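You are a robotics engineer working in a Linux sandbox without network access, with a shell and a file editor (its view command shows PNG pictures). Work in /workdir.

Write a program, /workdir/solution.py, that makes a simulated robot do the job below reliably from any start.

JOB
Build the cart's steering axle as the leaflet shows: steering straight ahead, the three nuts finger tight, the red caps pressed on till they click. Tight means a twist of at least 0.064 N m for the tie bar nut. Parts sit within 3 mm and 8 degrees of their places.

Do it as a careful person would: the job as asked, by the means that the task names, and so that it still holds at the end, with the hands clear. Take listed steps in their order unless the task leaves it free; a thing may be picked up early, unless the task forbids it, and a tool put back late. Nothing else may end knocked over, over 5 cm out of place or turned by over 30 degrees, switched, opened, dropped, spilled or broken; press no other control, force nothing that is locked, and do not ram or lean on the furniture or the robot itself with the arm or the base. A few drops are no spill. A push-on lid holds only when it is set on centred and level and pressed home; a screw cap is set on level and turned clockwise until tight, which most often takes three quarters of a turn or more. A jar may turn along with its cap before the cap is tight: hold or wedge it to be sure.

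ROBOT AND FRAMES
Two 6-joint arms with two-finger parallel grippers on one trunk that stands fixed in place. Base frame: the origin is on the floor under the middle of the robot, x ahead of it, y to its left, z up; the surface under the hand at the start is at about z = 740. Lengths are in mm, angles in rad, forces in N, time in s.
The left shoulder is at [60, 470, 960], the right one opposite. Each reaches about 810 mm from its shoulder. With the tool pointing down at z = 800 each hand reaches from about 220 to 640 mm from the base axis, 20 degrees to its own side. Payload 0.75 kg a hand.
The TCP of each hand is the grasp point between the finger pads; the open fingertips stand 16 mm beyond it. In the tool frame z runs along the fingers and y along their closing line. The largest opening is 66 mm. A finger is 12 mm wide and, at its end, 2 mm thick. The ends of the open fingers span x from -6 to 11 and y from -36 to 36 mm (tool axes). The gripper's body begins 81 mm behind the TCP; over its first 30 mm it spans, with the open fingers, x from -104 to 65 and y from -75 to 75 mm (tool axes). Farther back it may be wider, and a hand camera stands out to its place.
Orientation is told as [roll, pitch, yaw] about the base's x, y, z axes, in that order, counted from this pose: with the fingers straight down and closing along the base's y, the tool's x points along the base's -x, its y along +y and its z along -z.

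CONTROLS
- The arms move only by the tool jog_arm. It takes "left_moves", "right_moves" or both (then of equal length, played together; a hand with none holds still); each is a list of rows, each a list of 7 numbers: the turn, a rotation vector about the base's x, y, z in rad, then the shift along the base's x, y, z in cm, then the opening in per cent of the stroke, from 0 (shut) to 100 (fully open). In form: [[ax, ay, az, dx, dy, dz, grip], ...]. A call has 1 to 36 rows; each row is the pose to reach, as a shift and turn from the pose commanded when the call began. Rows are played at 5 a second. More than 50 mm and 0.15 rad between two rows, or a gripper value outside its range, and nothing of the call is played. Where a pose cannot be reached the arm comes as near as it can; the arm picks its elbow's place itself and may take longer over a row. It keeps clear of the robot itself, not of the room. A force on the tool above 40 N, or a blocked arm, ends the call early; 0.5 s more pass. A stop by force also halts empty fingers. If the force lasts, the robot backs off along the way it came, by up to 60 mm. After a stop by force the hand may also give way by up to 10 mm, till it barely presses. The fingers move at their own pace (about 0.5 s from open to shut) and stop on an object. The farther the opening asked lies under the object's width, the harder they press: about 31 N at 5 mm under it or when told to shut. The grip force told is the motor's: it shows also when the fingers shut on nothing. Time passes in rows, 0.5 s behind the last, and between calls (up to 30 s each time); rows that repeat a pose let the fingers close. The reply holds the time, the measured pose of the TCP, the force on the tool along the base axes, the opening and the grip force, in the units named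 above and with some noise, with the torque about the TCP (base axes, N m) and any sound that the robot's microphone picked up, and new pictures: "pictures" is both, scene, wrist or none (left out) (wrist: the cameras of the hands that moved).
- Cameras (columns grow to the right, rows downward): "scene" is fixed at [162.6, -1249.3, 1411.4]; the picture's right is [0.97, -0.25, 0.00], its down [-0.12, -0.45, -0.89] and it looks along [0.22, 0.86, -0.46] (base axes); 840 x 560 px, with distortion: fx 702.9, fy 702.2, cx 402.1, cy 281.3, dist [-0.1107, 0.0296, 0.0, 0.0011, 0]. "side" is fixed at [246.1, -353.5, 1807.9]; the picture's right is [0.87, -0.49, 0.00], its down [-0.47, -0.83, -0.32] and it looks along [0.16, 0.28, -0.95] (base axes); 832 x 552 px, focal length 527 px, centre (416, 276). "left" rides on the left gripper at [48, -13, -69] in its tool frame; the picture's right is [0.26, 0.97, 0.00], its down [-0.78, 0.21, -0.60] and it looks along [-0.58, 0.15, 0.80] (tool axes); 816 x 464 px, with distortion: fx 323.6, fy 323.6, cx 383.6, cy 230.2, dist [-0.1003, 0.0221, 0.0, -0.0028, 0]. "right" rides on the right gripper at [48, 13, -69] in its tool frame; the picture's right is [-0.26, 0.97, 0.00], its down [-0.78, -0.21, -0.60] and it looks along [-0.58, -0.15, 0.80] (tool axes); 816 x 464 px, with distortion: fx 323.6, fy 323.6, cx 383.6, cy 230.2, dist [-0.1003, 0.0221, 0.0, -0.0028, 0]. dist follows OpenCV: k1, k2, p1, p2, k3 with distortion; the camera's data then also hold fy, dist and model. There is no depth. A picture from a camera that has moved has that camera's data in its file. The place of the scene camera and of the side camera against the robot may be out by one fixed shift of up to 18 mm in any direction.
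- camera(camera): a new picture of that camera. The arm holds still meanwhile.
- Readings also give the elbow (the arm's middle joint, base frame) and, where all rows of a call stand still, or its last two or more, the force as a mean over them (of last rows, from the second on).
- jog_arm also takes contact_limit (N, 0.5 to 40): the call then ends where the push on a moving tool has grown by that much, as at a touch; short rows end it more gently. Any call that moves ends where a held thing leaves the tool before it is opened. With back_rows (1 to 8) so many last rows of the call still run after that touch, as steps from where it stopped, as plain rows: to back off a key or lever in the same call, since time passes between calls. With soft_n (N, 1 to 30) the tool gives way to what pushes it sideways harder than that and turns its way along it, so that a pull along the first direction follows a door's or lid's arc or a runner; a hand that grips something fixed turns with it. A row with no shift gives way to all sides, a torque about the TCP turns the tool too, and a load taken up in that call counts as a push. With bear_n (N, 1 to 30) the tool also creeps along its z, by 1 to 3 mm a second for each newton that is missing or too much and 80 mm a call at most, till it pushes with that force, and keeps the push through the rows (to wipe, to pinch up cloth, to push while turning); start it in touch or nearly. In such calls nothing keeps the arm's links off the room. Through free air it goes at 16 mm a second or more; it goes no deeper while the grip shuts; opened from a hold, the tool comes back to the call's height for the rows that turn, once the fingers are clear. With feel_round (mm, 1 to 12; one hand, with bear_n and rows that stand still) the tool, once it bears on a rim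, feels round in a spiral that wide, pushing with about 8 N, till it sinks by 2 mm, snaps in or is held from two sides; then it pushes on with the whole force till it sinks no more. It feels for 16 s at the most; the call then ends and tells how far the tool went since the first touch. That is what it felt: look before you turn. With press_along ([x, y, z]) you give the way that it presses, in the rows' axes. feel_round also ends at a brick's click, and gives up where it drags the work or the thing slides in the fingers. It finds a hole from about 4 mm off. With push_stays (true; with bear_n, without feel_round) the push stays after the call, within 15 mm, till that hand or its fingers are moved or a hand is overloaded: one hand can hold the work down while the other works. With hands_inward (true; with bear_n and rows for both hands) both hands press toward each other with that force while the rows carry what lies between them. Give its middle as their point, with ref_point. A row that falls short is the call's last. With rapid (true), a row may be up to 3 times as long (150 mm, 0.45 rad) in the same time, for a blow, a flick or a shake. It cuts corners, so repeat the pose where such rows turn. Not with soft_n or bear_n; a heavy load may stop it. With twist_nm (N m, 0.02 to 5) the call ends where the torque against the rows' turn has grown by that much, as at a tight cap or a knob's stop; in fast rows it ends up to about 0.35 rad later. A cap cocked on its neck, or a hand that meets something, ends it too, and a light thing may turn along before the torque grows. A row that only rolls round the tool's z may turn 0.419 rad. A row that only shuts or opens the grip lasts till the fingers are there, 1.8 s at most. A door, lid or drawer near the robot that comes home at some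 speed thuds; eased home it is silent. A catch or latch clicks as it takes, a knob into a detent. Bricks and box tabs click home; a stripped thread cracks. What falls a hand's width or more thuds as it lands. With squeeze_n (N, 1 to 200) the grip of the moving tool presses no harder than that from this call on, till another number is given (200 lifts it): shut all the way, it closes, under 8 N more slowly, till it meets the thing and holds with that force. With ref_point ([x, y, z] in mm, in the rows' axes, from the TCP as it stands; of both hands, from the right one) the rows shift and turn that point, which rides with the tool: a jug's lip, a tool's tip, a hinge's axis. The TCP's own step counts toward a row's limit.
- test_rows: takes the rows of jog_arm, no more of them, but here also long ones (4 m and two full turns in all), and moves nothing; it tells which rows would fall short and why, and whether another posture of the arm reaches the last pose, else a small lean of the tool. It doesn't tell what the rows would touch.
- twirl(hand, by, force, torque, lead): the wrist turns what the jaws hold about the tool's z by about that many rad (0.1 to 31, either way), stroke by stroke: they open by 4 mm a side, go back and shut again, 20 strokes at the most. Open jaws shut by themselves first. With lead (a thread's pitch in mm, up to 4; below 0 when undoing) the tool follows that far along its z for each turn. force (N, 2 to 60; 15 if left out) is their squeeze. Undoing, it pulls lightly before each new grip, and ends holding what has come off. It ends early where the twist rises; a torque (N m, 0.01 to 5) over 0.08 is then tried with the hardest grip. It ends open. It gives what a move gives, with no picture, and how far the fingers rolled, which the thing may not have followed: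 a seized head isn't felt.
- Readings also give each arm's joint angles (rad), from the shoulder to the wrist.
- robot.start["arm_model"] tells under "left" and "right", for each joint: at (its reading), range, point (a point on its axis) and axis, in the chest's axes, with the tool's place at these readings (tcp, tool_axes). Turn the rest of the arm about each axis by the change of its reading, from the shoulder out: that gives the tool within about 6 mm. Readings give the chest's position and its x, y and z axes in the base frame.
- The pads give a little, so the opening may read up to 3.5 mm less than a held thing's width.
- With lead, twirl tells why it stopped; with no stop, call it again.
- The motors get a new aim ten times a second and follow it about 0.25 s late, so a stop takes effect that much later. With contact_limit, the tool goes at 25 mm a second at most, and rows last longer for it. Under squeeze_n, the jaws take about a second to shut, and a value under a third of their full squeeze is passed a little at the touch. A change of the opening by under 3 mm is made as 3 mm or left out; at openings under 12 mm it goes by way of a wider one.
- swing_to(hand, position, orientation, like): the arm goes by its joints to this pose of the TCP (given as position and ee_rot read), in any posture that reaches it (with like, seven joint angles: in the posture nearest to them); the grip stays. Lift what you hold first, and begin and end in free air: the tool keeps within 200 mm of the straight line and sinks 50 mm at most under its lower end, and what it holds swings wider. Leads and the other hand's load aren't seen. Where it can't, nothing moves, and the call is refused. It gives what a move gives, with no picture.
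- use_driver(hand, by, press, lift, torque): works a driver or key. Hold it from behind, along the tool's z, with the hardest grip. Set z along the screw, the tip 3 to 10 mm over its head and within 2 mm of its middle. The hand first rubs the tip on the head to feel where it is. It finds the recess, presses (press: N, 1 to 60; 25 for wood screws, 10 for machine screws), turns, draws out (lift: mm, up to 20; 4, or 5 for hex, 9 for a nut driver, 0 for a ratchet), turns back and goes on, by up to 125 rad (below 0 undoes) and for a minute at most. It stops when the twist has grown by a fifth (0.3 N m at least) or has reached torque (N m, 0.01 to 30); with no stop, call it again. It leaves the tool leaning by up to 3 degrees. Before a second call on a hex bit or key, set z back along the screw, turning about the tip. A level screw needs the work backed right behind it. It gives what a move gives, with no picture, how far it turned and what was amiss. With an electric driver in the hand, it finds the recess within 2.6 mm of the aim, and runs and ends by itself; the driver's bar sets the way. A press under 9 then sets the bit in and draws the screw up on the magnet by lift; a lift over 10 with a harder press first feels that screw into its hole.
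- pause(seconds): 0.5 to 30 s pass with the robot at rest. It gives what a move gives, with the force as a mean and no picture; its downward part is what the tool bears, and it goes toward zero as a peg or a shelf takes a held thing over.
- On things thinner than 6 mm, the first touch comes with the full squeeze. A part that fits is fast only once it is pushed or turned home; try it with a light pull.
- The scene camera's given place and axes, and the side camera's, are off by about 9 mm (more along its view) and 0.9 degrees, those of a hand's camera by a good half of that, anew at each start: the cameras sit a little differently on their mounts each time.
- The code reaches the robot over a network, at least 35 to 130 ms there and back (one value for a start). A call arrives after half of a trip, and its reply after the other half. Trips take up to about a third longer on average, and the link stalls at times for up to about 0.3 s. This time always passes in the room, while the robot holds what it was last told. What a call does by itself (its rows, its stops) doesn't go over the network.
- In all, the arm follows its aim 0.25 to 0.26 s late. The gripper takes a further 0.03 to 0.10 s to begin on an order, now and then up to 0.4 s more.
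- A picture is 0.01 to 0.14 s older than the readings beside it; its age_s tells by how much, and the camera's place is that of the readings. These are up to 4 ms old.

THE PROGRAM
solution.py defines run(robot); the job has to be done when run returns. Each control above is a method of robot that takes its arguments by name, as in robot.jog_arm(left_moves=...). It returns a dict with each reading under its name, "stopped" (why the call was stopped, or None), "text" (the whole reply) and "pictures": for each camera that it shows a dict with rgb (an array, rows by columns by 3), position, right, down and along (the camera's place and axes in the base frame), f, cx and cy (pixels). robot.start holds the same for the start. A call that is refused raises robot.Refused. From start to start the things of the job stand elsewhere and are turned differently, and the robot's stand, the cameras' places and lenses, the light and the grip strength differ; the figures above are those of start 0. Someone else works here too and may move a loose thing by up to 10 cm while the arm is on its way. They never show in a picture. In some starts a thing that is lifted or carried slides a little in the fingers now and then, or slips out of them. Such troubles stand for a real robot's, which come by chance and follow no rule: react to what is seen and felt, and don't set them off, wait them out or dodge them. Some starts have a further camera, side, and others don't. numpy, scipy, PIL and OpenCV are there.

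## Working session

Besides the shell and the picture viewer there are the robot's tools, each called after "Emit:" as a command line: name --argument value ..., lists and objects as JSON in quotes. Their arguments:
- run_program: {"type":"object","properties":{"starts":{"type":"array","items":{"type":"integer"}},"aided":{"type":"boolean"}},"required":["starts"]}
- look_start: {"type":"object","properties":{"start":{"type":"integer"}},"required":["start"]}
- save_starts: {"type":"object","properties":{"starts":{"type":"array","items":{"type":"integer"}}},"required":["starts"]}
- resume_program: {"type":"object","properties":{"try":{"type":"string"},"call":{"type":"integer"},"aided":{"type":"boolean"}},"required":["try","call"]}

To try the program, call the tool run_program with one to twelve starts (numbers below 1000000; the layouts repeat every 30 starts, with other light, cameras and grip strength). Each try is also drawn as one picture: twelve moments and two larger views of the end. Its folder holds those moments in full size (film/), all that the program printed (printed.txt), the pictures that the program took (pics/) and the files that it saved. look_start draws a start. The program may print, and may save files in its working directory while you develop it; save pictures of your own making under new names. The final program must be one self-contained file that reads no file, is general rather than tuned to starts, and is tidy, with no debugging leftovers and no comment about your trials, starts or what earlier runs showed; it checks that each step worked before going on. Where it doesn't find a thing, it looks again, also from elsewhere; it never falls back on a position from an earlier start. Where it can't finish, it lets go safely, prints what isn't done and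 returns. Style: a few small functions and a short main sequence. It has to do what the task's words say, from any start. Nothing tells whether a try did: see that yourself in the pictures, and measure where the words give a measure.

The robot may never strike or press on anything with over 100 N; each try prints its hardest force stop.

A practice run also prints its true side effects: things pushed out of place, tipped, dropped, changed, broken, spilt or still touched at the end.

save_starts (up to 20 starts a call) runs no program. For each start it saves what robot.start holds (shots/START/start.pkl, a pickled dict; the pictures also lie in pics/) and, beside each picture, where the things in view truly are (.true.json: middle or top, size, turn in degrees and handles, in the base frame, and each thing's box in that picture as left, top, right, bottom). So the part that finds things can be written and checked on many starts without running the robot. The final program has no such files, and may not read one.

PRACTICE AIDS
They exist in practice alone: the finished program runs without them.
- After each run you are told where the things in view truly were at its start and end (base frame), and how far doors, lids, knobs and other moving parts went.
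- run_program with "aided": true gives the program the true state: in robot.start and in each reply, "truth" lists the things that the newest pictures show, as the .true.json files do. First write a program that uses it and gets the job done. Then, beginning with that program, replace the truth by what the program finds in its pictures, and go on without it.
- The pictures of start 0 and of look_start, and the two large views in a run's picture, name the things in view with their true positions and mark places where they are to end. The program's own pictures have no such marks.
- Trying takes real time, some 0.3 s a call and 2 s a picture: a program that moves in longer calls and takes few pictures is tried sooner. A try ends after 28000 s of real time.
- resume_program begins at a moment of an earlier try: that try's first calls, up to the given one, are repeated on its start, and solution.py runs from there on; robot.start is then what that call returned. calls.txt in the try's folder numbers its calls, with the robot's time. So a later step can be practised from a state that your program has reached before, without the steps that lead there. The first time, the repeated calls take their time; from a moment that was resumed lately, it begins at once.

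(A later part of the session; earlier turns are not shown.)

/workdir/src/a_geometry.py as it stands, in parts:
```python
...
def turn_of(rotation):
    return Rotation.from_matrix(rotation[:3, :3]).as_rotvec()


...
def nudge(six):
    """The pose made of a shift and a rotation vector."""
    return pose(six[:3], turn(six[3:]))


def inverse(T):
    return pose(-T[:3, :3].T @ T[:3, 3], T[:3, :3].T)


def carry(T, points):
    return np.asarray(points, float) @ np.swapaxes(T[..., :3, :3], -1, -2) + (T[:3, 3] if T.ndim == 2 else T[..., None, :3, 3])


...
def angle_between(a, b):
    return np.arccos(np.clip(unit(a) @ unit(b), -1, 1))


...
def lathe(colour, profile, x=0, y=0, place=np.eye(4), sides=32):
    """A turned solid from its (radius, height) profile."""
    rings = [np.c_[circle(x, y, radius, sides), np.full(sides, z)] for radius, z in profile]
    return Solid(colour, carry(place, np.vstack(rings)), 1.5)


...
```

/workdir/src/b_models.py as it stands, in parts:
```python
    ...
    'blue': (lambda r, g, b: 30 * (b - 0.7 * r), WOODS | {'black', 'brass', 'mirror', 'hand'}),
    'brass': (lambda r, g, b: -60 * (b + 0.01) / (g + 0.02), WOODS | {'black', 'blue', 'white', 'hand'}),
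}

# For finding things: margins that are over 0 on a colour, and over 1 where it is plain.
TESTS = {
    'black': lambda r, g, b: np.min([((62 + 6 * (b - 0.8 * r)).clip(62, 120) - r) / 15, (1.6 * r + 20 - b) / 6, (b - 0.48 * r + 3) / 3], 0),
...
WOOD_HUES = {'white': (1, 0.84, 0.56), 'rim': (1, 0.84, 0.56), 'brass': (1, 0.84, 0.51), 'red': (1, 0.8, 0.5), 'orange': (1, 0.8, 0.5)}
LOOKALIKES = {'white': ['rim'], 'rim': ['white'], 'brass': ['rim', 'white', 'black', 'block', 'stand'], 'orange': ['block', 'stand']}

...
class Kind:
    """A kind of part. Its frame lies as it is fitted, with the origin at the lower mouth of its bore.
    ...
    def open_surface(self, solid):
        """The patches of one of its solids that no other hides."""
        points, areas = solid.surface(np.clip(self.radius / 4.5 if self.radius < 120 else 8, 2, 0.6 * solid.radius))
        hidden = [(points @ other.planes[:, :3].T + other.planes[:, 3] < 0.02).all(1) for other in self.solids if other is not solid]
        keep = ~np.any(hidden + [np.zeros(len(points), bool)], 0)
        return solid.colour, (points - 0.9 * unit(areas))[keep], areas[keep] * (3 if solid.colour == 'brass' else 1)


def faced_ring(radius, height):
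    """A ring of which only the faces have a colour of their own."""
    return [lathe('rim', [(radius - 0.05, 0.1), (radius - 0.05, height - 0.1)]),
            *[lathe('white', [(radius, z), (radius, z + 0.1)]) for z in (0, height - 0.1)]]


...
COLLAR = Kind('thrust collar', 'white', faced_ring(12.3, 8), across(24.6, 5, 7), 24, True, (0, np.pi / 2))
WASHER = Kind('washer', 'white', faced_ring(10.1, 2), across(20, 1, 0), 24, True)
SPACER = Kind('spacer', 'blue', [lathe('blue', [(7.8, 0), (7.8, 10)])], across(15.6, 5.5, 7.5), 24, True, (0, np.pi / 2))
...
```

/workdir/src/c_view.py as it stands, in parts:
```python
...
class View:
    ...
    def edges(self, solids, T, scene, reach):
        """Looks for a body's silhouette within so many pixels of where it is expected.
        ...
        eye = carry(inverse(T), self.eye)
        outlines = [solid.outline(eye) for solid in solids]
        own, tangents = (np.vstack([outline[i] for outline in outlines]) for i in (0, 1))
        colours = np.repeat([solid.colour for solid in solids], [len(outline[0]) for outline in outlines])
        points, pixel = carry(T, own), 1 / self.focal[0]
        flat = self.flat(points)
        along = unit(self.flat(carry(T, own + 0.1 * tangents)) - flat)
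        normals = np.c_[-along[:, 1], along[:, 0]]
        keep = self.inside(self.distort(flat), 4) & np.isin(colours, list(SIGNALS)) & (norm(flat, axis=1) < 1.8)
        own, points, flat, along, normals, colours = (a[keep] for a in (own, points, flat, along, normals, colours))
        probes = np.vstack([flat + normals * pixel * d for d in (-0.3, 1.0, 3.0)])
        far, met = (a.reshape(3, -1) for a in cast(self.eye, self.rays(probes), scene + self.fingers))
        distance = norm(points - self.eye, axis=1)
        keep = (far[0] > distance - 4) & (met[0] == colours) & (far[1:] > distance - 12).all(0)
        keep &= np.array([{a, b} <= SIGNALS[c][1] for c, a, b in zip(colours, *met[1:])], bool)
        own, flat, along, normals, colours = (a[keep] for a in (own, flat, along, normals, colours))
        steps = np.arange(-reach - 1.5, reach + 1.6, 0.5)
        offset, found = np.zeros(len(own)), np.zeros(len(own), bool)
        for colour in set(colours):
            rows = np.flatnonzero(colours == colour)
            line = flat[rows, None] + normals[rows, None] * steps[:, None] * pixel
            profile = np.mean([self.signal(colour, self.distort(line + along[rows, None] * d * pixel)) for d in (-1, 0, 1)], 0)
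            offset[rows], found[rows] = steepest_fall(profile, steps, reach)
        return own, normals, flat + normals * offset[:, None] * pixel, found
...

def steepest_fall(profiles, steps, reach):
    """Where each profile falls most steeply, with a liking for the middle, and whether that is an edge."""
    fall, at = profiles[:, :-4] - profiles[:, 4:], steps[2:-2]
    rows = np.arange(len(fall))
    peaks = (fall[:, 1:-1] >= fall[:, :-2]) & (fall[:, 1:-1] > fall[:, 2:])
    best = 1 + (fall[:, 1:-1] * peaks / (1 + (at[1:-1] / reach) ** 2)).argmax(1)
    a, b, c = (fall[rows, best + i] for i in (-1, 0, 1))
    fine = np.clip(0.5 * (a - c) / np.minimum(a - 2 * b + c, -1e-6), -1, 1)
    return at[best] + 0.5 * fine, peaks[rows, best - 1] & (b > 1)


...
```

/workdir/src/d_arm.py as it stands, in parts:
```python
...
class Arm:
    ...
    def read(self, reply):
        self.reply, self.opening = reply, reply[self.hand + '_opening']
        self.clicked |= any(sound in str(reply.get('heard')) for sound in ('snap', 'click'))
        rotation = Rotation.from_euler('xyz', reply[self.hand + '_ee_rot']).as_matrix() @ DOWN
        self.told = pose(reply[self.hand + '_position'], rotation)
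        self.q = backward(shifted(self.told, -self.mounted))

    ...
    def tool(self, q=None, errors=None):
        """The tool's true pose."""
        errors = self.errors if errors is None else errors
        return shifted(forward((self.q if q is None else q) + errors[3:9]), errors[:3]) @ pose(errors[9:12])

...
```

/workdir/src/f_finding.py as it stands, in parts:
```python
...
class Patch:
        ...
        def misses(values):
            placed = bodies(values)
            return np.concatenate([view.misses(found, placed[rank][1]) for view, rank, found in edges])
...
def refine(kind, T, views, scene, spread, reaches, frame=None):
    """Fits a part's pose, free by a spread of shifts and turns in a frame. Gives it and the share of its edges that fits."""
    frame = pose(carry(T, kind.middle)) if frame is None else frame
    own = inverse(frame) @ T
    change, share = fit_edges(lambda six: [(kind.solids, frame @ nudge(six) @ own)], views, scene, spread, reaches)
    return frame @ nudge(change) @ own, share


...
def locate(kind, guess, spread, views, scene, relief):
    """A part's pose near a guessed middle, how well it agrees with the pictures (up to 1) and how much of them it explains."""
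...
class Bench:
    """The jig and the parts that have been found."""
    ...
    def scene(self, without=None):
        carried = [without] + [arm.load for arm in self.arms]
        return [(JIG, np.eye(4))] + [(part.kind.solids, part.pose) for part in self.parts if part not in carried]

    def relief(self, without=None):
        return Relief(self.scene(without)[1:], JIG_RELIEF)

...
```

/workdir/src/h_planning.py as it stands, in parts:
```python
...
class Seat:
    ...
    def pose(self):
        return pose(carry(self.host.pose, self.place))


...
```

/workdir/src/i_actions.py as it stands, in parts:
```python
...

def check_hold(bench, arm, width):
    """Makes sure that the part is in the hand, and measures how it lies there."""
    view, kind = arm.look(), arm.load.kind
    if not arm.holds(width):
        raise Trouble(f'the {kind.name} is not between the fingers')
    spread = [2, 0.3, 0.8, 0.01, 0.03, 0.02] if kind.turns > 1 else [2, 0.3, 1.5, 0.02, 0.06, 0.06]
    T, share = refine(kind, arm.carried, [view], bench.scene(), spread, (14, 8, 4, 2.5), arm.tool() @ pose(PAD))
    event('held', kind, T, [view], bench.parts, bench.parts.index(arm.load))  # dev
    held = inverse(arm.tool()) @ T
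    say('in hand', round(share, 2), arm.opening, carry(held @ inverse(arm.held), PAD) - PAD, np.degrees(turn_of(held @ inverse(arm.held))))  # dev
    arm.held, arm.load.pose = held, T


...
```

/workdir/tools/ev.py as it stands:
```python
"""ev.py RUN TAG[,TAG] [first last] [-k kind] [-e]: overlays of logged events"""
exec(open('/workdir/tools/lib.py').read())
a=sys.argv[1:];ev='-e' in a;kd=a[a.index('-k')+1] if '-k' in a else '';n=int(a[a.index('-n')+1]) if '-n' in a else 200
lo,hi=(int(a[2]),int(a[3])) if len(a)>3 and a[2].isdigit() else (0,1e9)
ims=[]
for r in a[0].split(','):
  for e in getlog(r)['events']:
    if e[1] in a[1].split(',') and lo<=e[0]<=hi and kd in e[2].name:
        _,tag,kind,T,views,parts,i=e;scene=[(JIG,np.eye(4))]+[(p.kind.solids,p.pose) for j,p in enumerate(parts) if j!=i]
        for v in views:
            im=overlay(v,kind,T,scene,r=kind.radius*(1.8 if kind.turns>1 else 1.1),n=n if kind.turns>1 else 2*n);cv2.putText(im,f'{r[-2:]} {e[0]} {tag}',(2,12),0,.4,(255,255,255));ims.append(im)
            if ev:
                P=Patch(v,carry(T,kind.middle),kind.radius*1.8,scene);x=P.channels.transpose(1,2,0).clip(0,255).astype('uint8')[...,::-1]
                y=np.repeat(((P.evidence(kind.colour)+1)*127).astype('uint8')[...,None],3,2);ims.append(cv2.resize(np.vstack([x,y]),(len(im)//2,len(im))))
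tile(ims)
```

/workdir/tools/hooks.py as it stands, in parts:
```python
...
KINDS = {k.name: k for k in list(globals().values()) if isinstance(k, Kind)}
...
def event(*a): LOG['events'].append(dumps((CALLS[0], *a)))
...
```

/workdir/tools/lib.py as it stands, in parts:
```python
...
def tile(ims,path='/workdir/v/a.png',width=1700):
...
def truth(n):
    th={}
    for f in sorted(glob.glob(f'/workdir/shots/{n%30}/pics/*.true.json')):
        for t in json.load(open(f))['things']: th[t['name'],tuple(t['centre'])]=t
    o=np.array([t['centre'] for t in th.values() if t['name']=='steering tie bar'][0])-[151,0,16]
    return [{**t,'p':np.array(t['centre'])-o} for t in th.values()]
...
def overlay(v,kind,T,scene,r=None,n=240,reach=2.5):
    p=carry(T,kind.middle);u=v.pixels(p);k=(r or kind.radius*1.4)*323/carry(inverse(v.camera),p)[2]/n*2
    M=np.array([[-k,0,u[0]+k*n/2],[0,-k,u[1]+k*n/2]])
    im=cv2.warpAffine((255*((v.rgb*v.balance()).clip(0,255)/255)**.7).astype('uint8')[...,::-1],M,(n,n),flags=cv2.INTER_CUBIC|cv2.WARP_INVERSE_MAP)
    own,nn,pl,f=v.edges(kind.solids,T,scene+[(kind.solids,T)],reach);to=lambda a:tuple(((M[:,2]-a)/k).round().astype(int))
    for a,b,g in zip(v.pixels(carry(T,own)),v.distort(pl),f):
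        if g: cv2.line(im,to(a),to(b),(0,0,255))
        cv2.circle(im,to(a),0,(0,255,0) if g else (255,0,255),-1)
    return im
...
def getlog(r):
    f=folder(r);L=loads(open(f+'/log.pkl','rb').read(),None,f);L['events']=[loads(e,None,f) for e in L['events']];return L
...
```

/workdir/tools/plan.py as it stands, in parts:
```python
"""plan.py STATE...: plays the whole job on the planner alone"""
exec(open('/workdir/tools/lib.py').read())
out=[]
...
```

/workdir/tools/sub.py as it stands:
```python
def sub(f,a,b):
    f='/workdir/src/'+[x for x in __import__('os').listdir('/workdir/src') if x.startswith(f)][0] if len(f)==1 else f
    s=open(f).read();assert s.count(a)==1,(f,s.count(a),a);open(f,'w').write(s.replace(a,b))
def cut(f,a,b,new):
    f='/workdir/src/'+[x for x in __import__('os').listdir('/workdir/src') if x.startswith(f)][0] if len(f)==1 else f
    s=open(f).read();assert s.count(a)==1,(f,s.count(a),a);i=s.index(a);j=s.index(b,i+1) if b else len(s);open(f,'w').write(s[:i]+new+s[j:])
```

```bash
cd /workdir; python3 tools/ev.py 024_start0,024_start15,024_start23 seat,held -k washer -n 240
```

```text
(no output)
```

View /workdir/v/a.png

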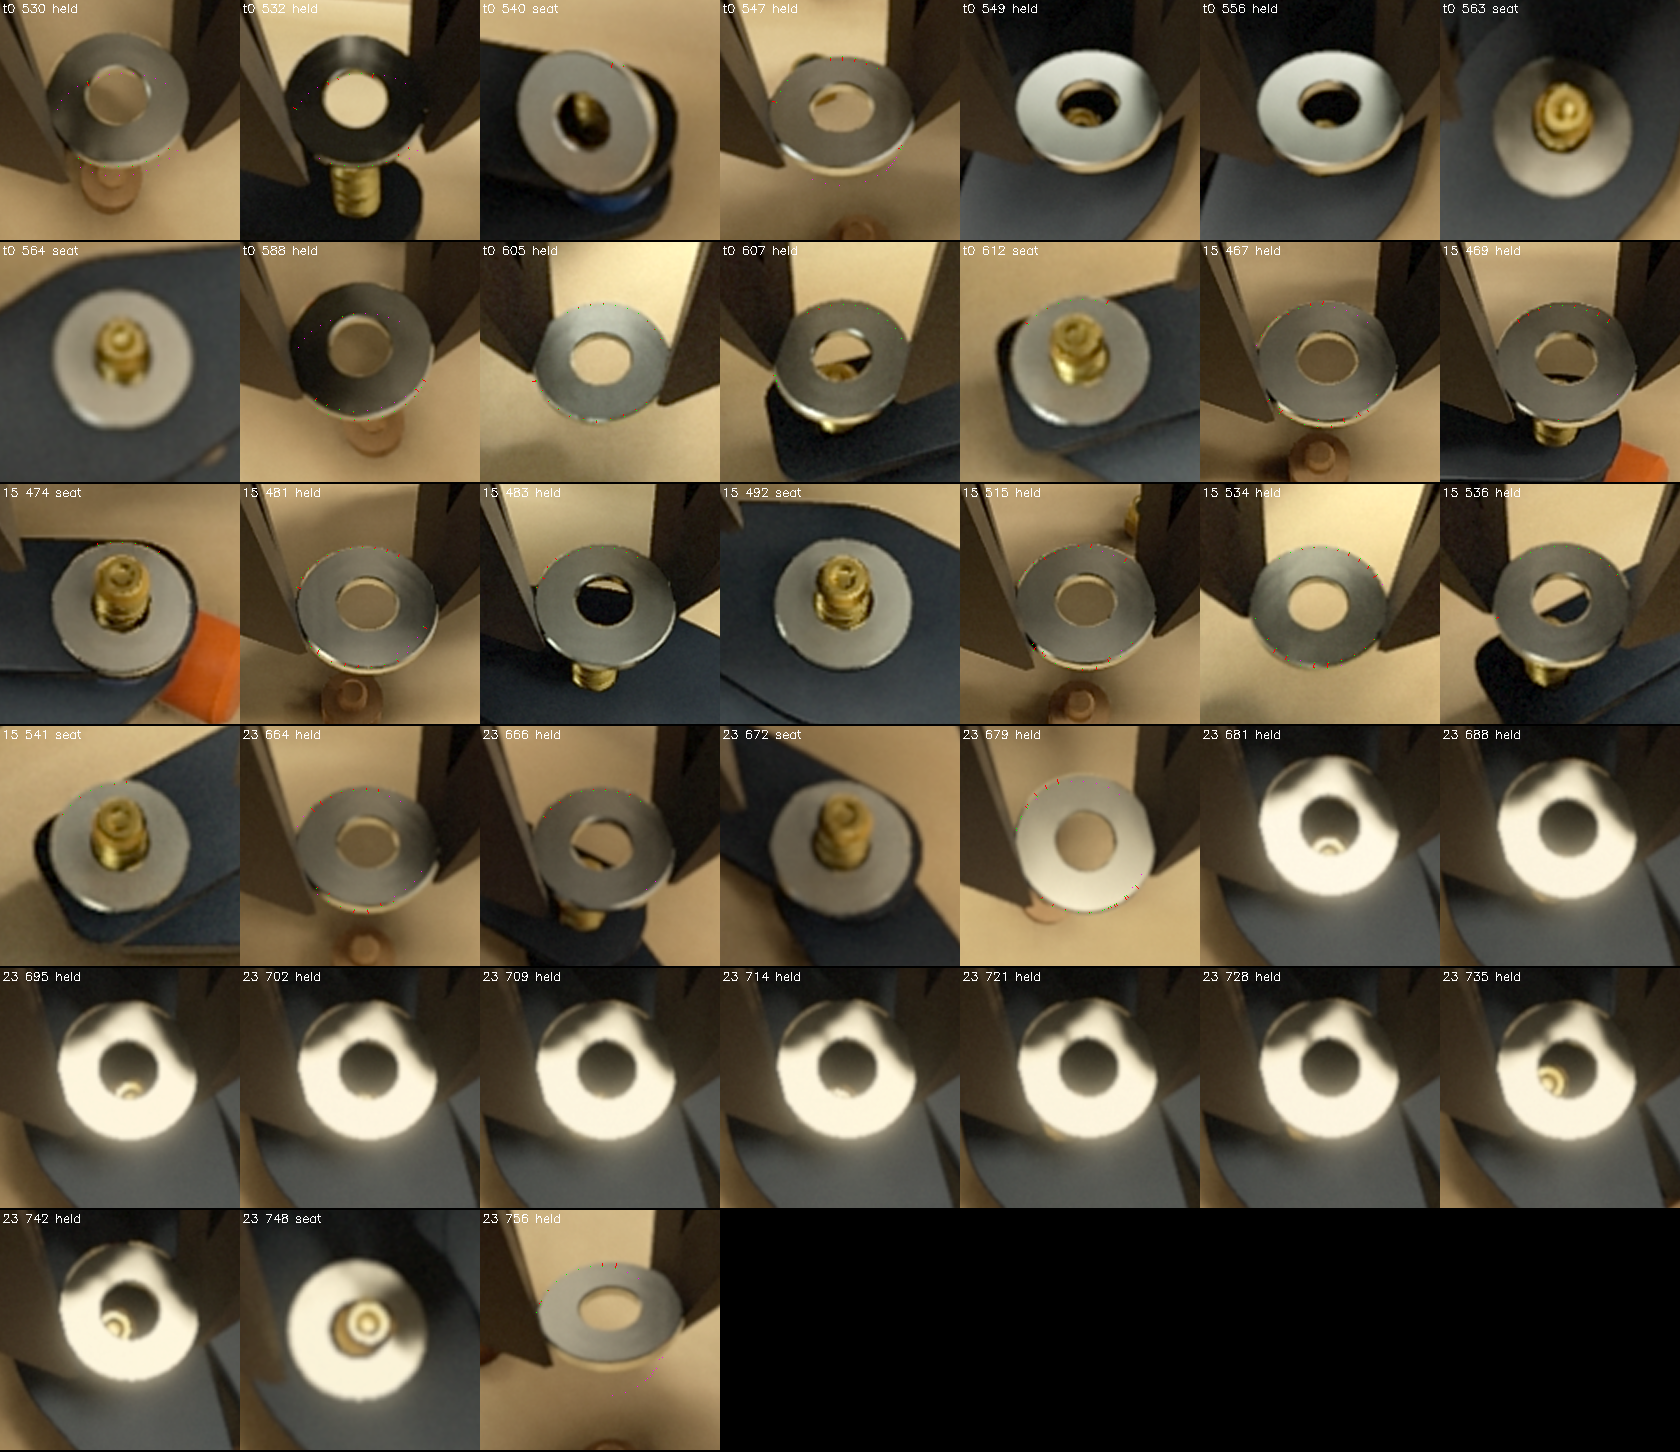

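```bash
cd /workdir; cat > /tmp/e10.py <<'EOF'
exec(open('/workdir/tools/sub.py').read())
sub('b',"""WOODS | {'black', 'blue', 'white', 'hand'}),
}
""","""WOODS | {'black', 'blue', 'white', 'hand'}),
    'any': (lambda *channels: -30 * norm(np.gradient(np.sqrt(channels), axis=2), axis=0).cumsum(1), {'black', 'hand', 'white', 'rim'}),
}
GLOSSY = ['white', 'rim', 'hole']
""")
sub('b',"WASHER = Kind('washer', 'white', faced_ring(10.1, 2), across","WASHER = Kind('washer', 'white', faced_ring(10.1, 2) + [lathe('hole', [(4.3, z), (4.3, z + 0.1)]) for z in (-0.02, 1.92)], across")
sub('b',"if other is not solid]","if other is not solid and other.colour != 'hole']")
sub('b',"LOOKALIKES = {'white': ['rim'], 'rim': ['white'], 'brass': ['rim', 'white',","LOOKALIKES = {'white': GLOSSY, 'rim': GLOSSY, 'brass': [*GLOSSY,")
sub('b',"GLOSSY = ['white', 'rim', 'hole']\n","GLOSSY = ['white', 'rim', 'hole']\n")
sub('c',"np.isin(colours, list(SIGNALS))","np.isin(colours, [*SIGNALS, *GLOSSY])")
sub('c',"""        keep &= np.array([{a, b} <= SIGNALS[c][1] for c, a, b in zip(colours, *met[1:])], bool)
""","""        colours = np.array([signal_for(colour, set(behind)) for colour, *behind in zip(colours, *met[1:])], 'U8')
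        keep &= colours != ''
""")
sub('c','''def steepest_fall''','''def signal_for(colour, backgrounds):
    """The name of the signal that shows the outline of a colour against these backgrounds, if there is one."""
    return next((name for name in [colour] + ['any'] * (colour in GLOSSY) if name in SIGNALS and backgrounds <= SIGNALS[name][1]), '')


def steepest_fall''')
EOF
python3 /tmp/e10.py; cat > /tmp/t6.py <<'EOF'
exec(open('/workdir/tools/lib.py').read())
ims=[]
for s in (0,15,23):
  for e in getlog(f'024_start{s}')['events']:
    if e[1] in('held','seat') and e[2] is WASHER:
        _,tag,kind,T,(v,),parts,i=e;scene=[(JIG,np.eye(4))]+[(p.kind.solids,p.pose) for j,p in enumerate(parts) if j!=i]
        if tag=='held':
            F=v.tool@pose(PAD);T2,share=refine(kind,T,[v],scene,[2,0.3,0.8,0.01,0.15,0.02],(14,8,4,2.5),F);h=inverse(F)@T2
            txt='%.1f %.1f %.1f t%.0f'%(*carry(h,kind.middle),np.degrees(turn_of(inverse(F)@T2@inverse(T)@F)[1]))
        else:
            T2,share=refine(kind,T,[v],scene,[.5,.5,1,0.01,0.01,0.01],(5,3,2));txt='%.1f %.1f %.1f'%(*(T2-T)[:3,3],)
        im=overlay(v,kind,T2,scene,r=18,n=240);cv2.putText(im,f'{s} {e[0]} {tag} {share:.2f}',(2,12),0,.45,(0,255,255));cv2.putText(im,txt,(2,232),0,.45,(0,255,255));ims.append(im)
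tile(ims)
EOF
sed -i 's/cv2.circle(im,to(a),0,(0,255,0) if g else (255,0,255),-1)/cv2.circle(im,to(a),1,(0,255,0) if g else (255,0,255),-1)/' tools/lib.py; python3 /tmp/t6.py
```

```text
(no output)
```

View /workdir/v/a.png

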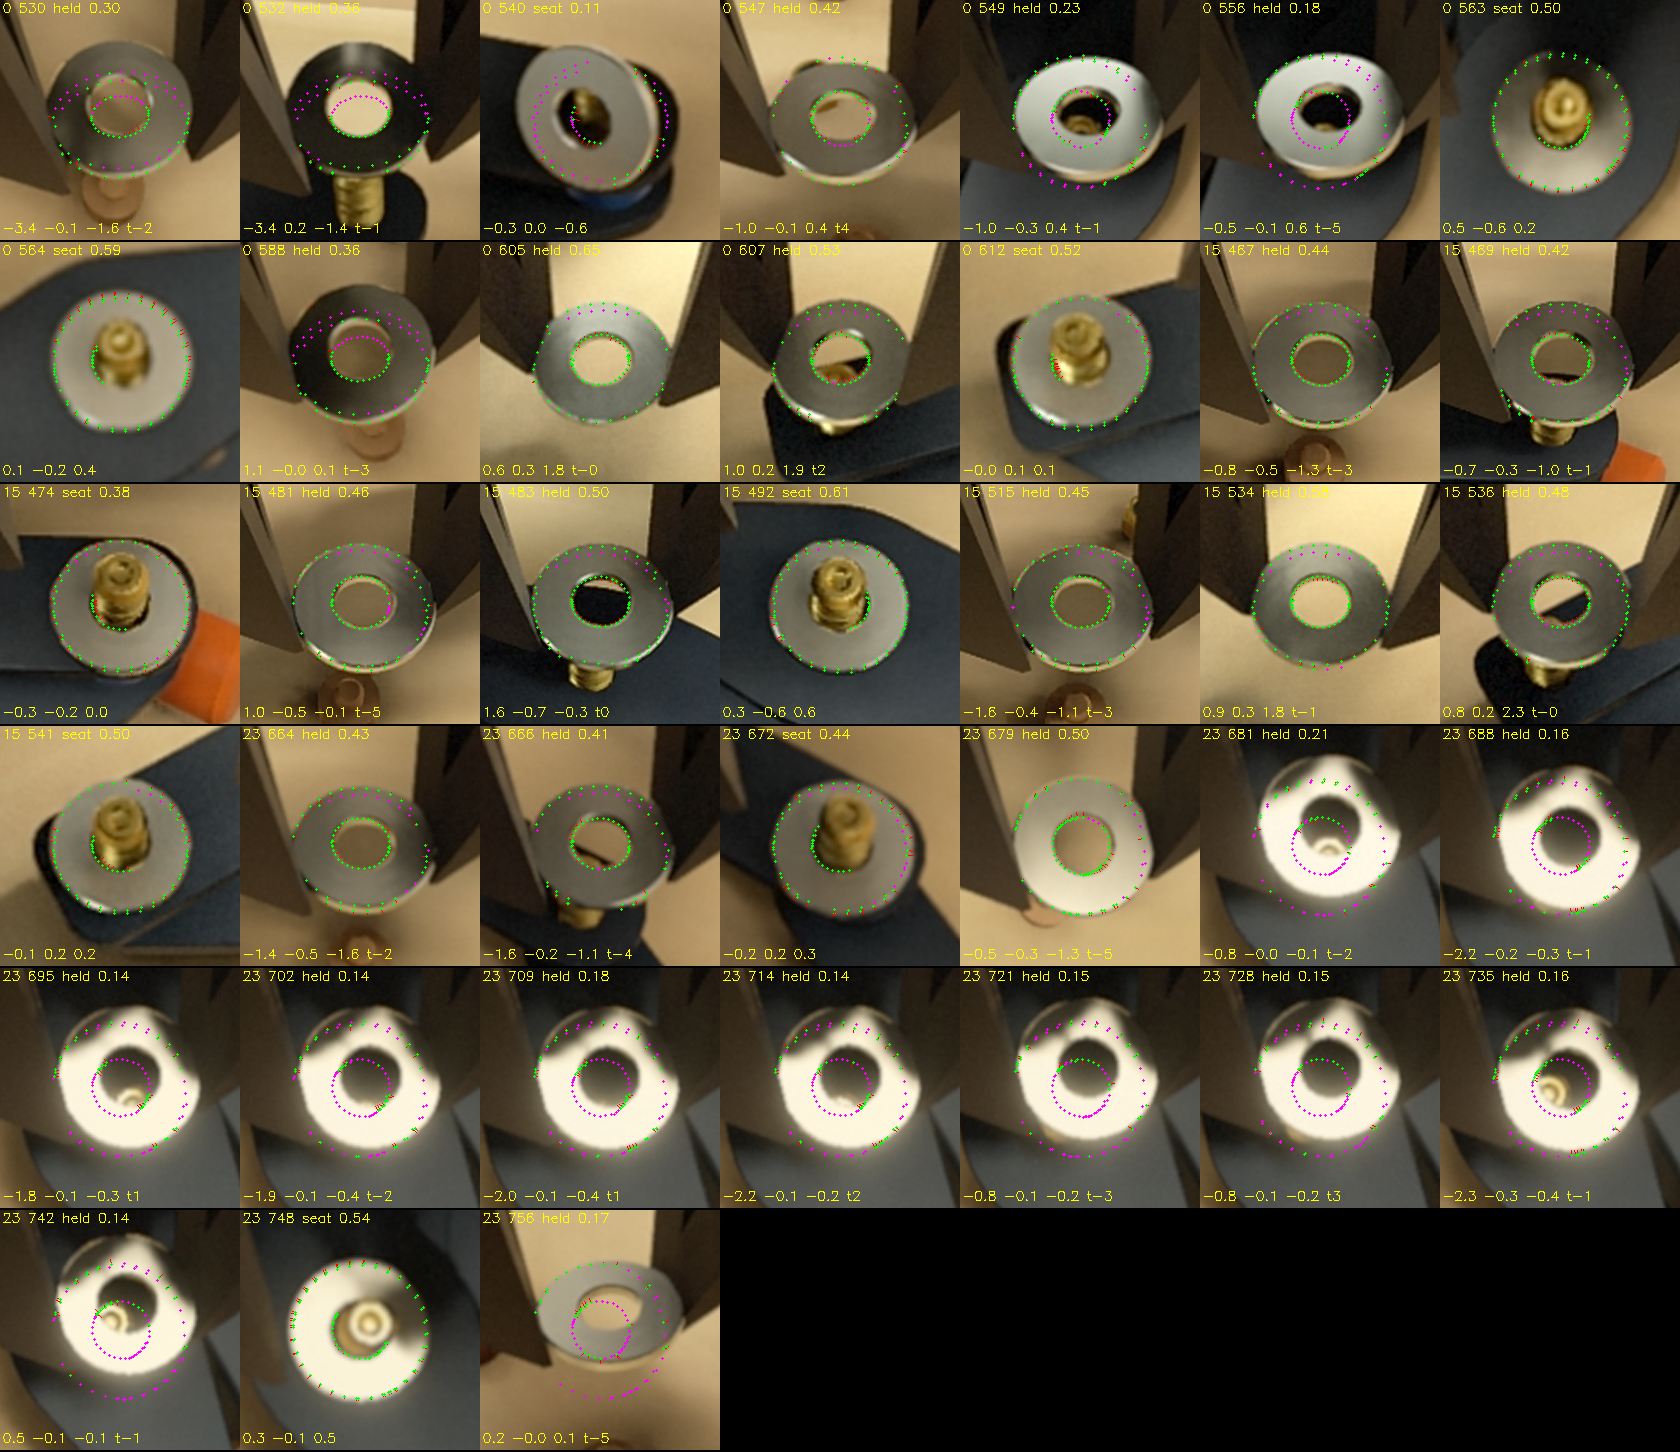

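```bash
cd /workdir; cat > /tmp/t7.py <<'EOF'
exec(open('/workdir/tools/lib.py').read())
for s in range(0,30): print(s,[(t['p'].tolist(),t['tilt'],t['yaw'],t['size']) for t in truth(s) if 'washer' in t['name']])
EOF
python3 /tmp/t7.py | cut -c1-220 | head -12; grep -h "examine washer" runs/024_start*/printed.txt | cut -c1-120; python3 tools/ev.py 024_start0,024_start15,024_start23 examine -k washer -n 240
```

```text
0 [([-45.0, -232.0, 10.0], 0, -90.0, [21.0, 21.0, 2.0]), ([-45.0, -284.0, 10.0], 0, -90.0, [21.0, 21.0, 2.0]), ([-45.0, -336.0, 10.0], 0, -90.0, [21.0, 21.0, 2.0])]
1 [([-45.0, -232.0, 10.0], 0, -90.0, [21.0, 21.0, 2.0]), ([-45.0, -284.0, 10.0], 0, -90.0, [21.0, 21.0, 2.0]), ([-45.0, -336.0, 10.0], 0, -90.0, [21.0, 21.0, 2.0])]
2 [([-45.0, -232.0, 10.0], 0, -90.0, [21.0, 21.0, 2.0]), ([-45.0, -284.0, 10.0], 0, -90.0, [21.0, 21.0, 2.0]), ([-45.0, -336.0, 10.0], 0, -90.0, [21.0, 21.0, 2.0])]
3 [([-45.0, -232.0, 10.0], 0, -90.0, [21.0, 21.0, 2.0]), ([-45.0, -284.0, 10.0], 0, -90.0, [21.0, 21.0, 2.0]), ([-45.0, -336.0, 10.0], 0, -90.0, [21.0, 21.0, 2.0])]
4 [([-45.0, -232.0, 10.0], 0, -90.0, [21.0, 21.0, 2.0]), ([-45.0, -284.0, 10.0], 0, -90.0, [21.0, 21.0, 2.0]), ([-45.0, -336.0, 10.0], 0, -90.0, [21.0, 21.0, 2.0])]
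5 [([-45.0, -232.0, 10.0], 0, -90.0, [21.0, 21.0, 2.0]), ([-45.0, -284.0, 10.0], 0, -90.0, [21.0, 21.0, 2.0]), ([-45.0, -336.0, 10.0], 0, -90.0, [21.0, 21.0, 2.0])]
6 [([-45.0, -232.0, 10.0], 0, -90.0, [21.0, 21.0, 2.0]), ([-45.0, -284.0, 10.0], 0, -90.0, [21.0, 21.0, 2.0]), ([-45.0, -336.0, 10.0], 0, -90.0, [21.0, 21.0, 2.0])]
7 [([-45.0, -232.0, 10.0], 0, -90.0, [21.0, 21.0, 2.0]), ([-45.0, -284.0, 10.0], 0, -90.0, [21.0, 21.0, 2.0]), ([-45.0, -336.0, 10.0], 0, -90.0, [21.0, 21.0, 2.0])]
8 [([-45.0, -232.0, 10.0], 0, -90.0, [21.0, 21.0, 2.0]), ([-45.0, -284.0, 10.0], 0, -90.0, [21.0, 21.0, 2.0]), ([-45.0, -336.0, 10.0], 0, -90.0, [21.0, 21.0, 2.0])]
9 [([-45.0, -232.0, 10.0], 0, -90.0, [21.0, 21.0, 2.0]), ([-45.0, -284.0, 10.0], 0, -90.0, [21.0, 21.0, 2.0]), ([-45.0, -336.0, 10.0], 0, -90.0, [21.0, 21.0, 2.0])]
10 [([-45.0, -232.0, 10.0], 0, -90.0, [21.0, 21.0, 2.0]), ([-45.0, -284.0, 10.0], 0, -90.0, [21.0, 21.0, 2.0]), ([-45.0, -336.0, 10.0], 0, -90.0, [21.0, 21.0, 2.0])]
11 [([-45.0, -232.0, 10.0], 0, -90.0, [21.0, 21.0, 2.0]), ([-45.0, -284.0, 10.0], 0, -90.0, [21.0, 21.0, 2.0]), ([-45.0, -336.0, 10.0], 0, -90.0, [21.0, 21.0, 2.0])]
[524 1016s] examine washer 0.87 [ -43.52 -285.7     5.9 ] moved [-0.58 -1.35 -2.15] tilt 26
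[542 1047s] examine washer 0.87 [ -41.53 -334.74    5.75] moved [ 1.75  1.99 -3.99] tilt 23
[582 1118s] examine washer 0.52 [ -44.16 -232.96    6.07] moved [-0.77 -0.63 -2.63] tilt 25
[594 1138s] examine washer 0.79 [-95.95  42.33   0.92] moved [ 1.3   0.59 -3.28] tilt 0
[597 1149s] examine washer 0.89 [-95.36  42.59   1.  ] moved [0.59 0.26 0.07] tilt 0
[462 942s] examine washer 0.9 [ -42.48 -232.22    8.19] moved [ 0.39 -0.07  0.06] tilt 0
[476 966s] examine washer 0.89 [ -42.26 -336.62    8.15] moved [ 1.53 -0.94 -0.05] tilt 0
[510 1025s] examine washer 0.92 [ -42.37 -283.31    8.08] moved [ 1.02  0.46 -0.08] tilt 0
[521 1043s] examine washer 0.73 [-98.16 119.18   0.92] moved [-0.32 -1.61 -1.4 ] tilt 0
[524 1056s] examine washer 0.04 [-98.59 119.31   0.79] moved [-0.43  0.14 -0.13] tilt 0
[528 1067s] examine washer 0.37 [-98.42 119.67   0.98] moved [0.4  0.54 0.02] tilt 0
[658 1267s] examine washer 0.9 [ -42.73 -284.59    8.09] moved [ 0.65  0.19 -1.16] tilt 0
[674 1294s] examine washer 0.94 [ -43.72 -337.19    8.18] moved [-0.98  0.15 -0.15] tilt 0
[750 1391s] examine washer 0.88 [ -44.14 -234.27    6.2 ] moved [-0.86 -1.57 -3.68] tilt 31
[763 1418s] examine washer 0.89 [-97.98  -1.78   0.94] moved [ 1.07 -3.57 -5.77] tilt 0
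[766 1431s] examine washer 0.12 [-97.5   -1.06   1.01] moved [0.48 0.72 0.06] tilt 0
[770 1441s] examine washer 0.14 [-96.86  -1.93   0.83] moved [ 0.52 -0.67 -0.18] tilt 0
[774 1451s] examine washer 0.1 [-96.48  -1.99   0.85] moved [ 0.82 -0.47 -0.12] tilt 0
[778 1462s] examine washer 0.11 [-97.13  -1.21   0.97] moved [0.57 0.3  0.02] tilt 0
[782 1472s] examine washer 0.16 [-96.73  -2.07   0.76] moved [ 0.74 -0.19 -0.23] tilt 0
[786 1482s] examine washer 0.08 [-97.02  -1.14   0.92] moved [ 0.61  0.34 -0.05] tilt 0
[790 1492s] examine washer 0.05 [-96.84  -1.37   0.83] moved [ 0.72 -0.   -0.14] tilt 0
[794 1502s] examine washer 0.12 [-96.71  -1.68   0.8 ] moved [ 0.82 -0.11 -0.17] tilt 0
```

View /workdir/v/a.png

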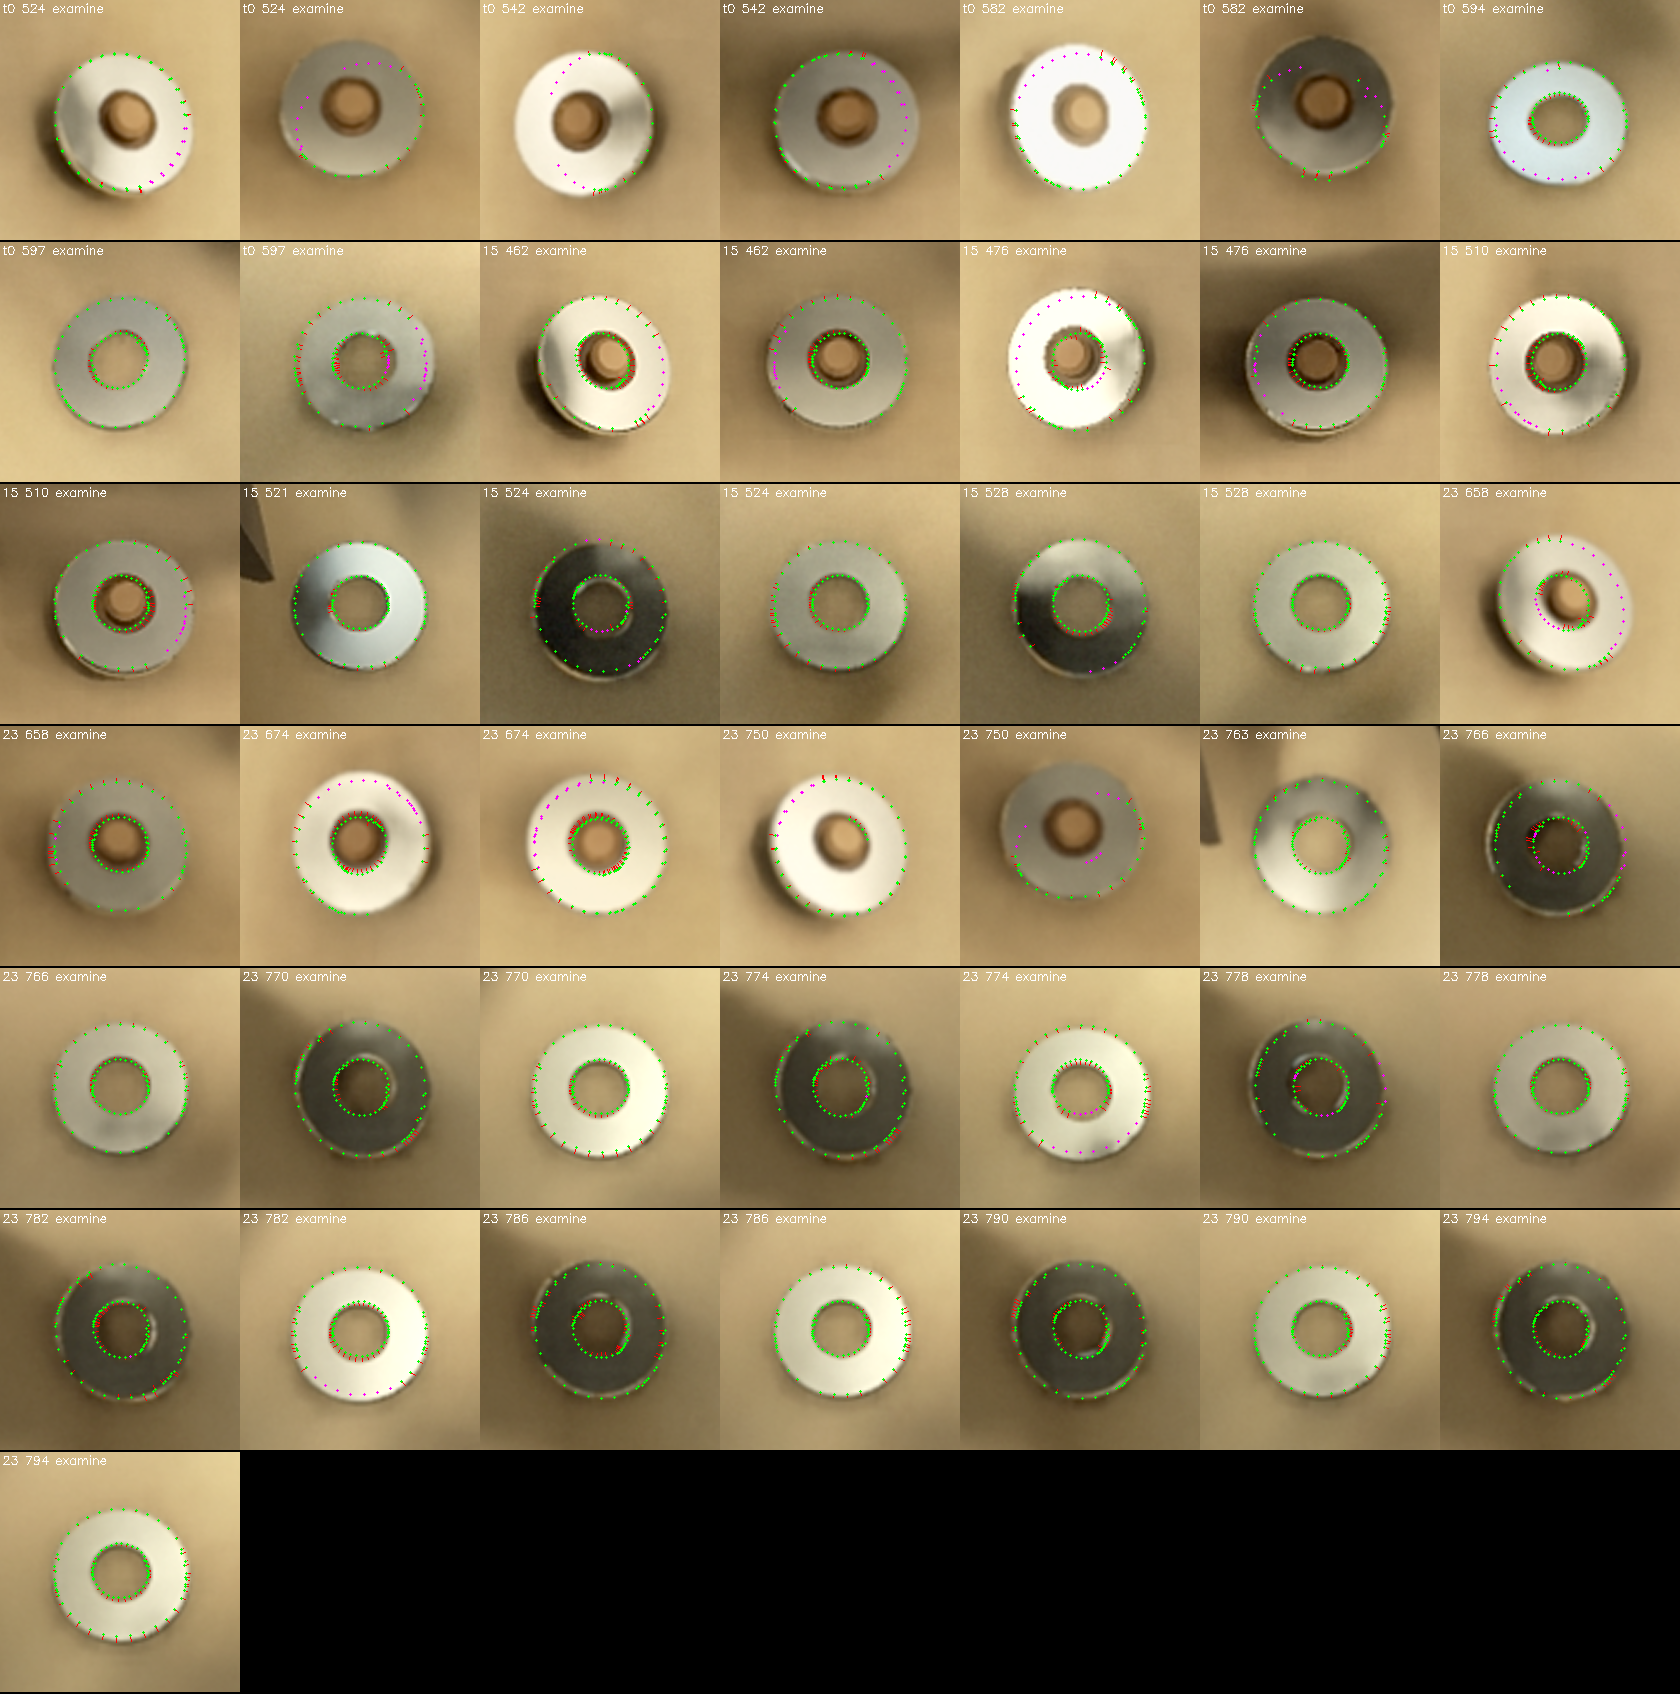

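```bash
cd /workdir; cat > /tmp/t8.py <<'EOF'
exec(open('/workdir/tools/lib.py').read())
R=[]
for s in (0,15,23):
  for e in getlog(f'024_start{s}')['events']:
    if e[1]=='examine' and e[2] is WASHER:
        _,tag,kind,T,views,parts,i=e;b=Bench([]);b.parts=parts;p=parts[i]
        T2,sc,_=locate(kind,p.middle,6+kind.radius/6,views,b.scene(p),b.relief(p));print(s,e[0],carry(T2,kind.middle),round(np.degrees(angle_between(T2[:3,2],Z))),round(sc,2))
        if T2[2,3]<3:
          for v in views:
            T3,_=refine(kind,T2,[v],b.scene(p),[2,2,0,0,0,0],(4,2.5));out=[]
            for so in (kind.solids[2],kind.solids[4]):
                own,n,pl,f=E=v.edges([so],T3,b.scene(p)+[(kind.solids,T3)],3);m=-v.misses(E,T3)*carry(inverse(v.camera),T3[:3,3])[2]/v.focal[0];out.append(np.median(m))
            R.append(out)
print(np.median(R,0),np.std(R,0))
EOF
python3 /tmp/t8.py
```

```text
0 524 [ -43.23 -284.04    9.96] 0 0.93
0 542 [ -43.04 -335.85   10.41] 0 0.93
0 582 [ -43.14 -232.01   10.09] 0 0.85
0 594 [-96.54  42.05   1.09] 0 0.74
0 597 [-95.88  42.32   1.22] 0 0.9
15 462 [ -42.77 -231.73   10.03] 0 0.93
15 476 [ -42.89 -336.02   10.03] 0 0.93
15 510 [ -42.89 -283.92    9.88] 0 0.93
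15 521 [-98.37 119.09   1.06] 0 0.87
15 524 [-98.49 119.46   0.98] 0 0.49
15 528 [-98.29 119.68   1.02] 0 0.59
23 658 [ -43.21 -284.42   10.4 ] 0 0.93
23 674 [ -43.46 -336.65   10.15] 0 0.94
23 750 [ -43.47 -232.39   10.12] 0 0.93
23 763 [-97.95  -1.81   1.05] 0 0.92
23 766 [-96.9   -1.61   0.71] 0 0.52
23 770 [-96.84  -1.42   1.15] 0 0.77
23 774 [-97.04  -1.06   1.13] 0 0.75
23 778 [-97.28  -1.31   1.16] 0 0.78
23 782 [-96.82  -1.19   1.17] 0 0.78
23 786 [-97.02  -1.45   0.91] 0 0.78
23 790 [-96.83  -1.61   0.81] 0 0.73
23 794 [-96.77  -1.69   0.76] 0 0.77
[0.2  0.12] [0.15 0.14]
```

```bash
cd /workdir; cat > /tmp/e11.py <<'EOF'
exec(open('/workdir/tools/sub.py').read())
sub('b',"faced_ring(10.1, 2) + [lathe('hole', [(4.3, z), (4.3, z + 0.1)])","faced_ring(10.3, 2) + [lathe('hole', [(4.4, z), (4.4, z + 0.1)])")
sub('c',"keep = (far[0] > distance - 4) &","keep = (far[0] > distance - np.where(np.isin(colours, GLOSSY), 1.7, 4)) &")
cut('i',"    spread = [2, 0.3, 0.8, 0.01,","    event('held'","""    T, share = pose_in_hand(kind, arm.carried, view, bench.scene())
""")
sub('i','def check_hold(','''def pose_in_hand(kind, T, view, scene):
    """A held part's pose and the share of its edges that fits, allowing that it has slid or pivoted between the pads."""
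    pad, best = view.tool @ pose(PAD), (T, -1)
    spread = [2, 0.3, 0.8, 0.01, 0.1 if kind is WASHER else 0.03, 0.02] if kind.turns > 1 else [2, 0.3, 1.5, 0.02, 0.06, 0.06]
    for slide, pivot in itertools.product((0, -2.5, 2.5), (0, -0.3, 0.3)):
        found = refine(kind, pad @ nudge((slide, 0, 0, 0, pivot, 0)) @ inverse(pad) @ T, [view], scene, spread, (14, 8, 4, 2.5), pad)
        best = found if found[1] > best[1] + 0.12 else best
        if best[1] > 0.45:
            break
    return best


def check_hold(''')
EOF
python3 /tmp/e11.py; cat > /tmp/t6.py <<'EOF'
exec(open('/workdir/tools/lib.py').read())
ims=[];K=KINDS[sys.argv[1]]
for s in sys.argv[2].split(','):
  for e in getlog(f'024_start{s}')['events']:
    if e[1] in('held',) and e[2] is K and len(ims)<42:
        _,tag,kind,T,(v,),parts,i=e;scene=[(JIG,np.eye(4))]+[(p.kind.solids,p.pose) for j,p in enumerate(parts) if j!=i]
        F=v.tool@pose(PAD);T2,share=pose_in_hand(kind,T,v,scene);h=inverse(F)@T2
        txt='%.1f %.1f %.1f t%.0f'%(*carry(h,kind.middle),np.degrees(turn_of(inverse(F)@T2@inverse(T)@F)[1]))
        im=overlay(v,kind,T2,scene,r=1.7*kind.radius if kind.turns>1 else kind.radius,n=240);cv2.putText(im,f'{s} {e[0]} {tag} {share:.2f}',(2,12),0,.45,(0,255,255));cv2.putText(im,txt,(2,232),0,.45,(0,255,255));ims.append(im)
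tile(ims)
EOF
python3 /tmp/t6.py washer 0,15,23
```

```text
(no output)
```

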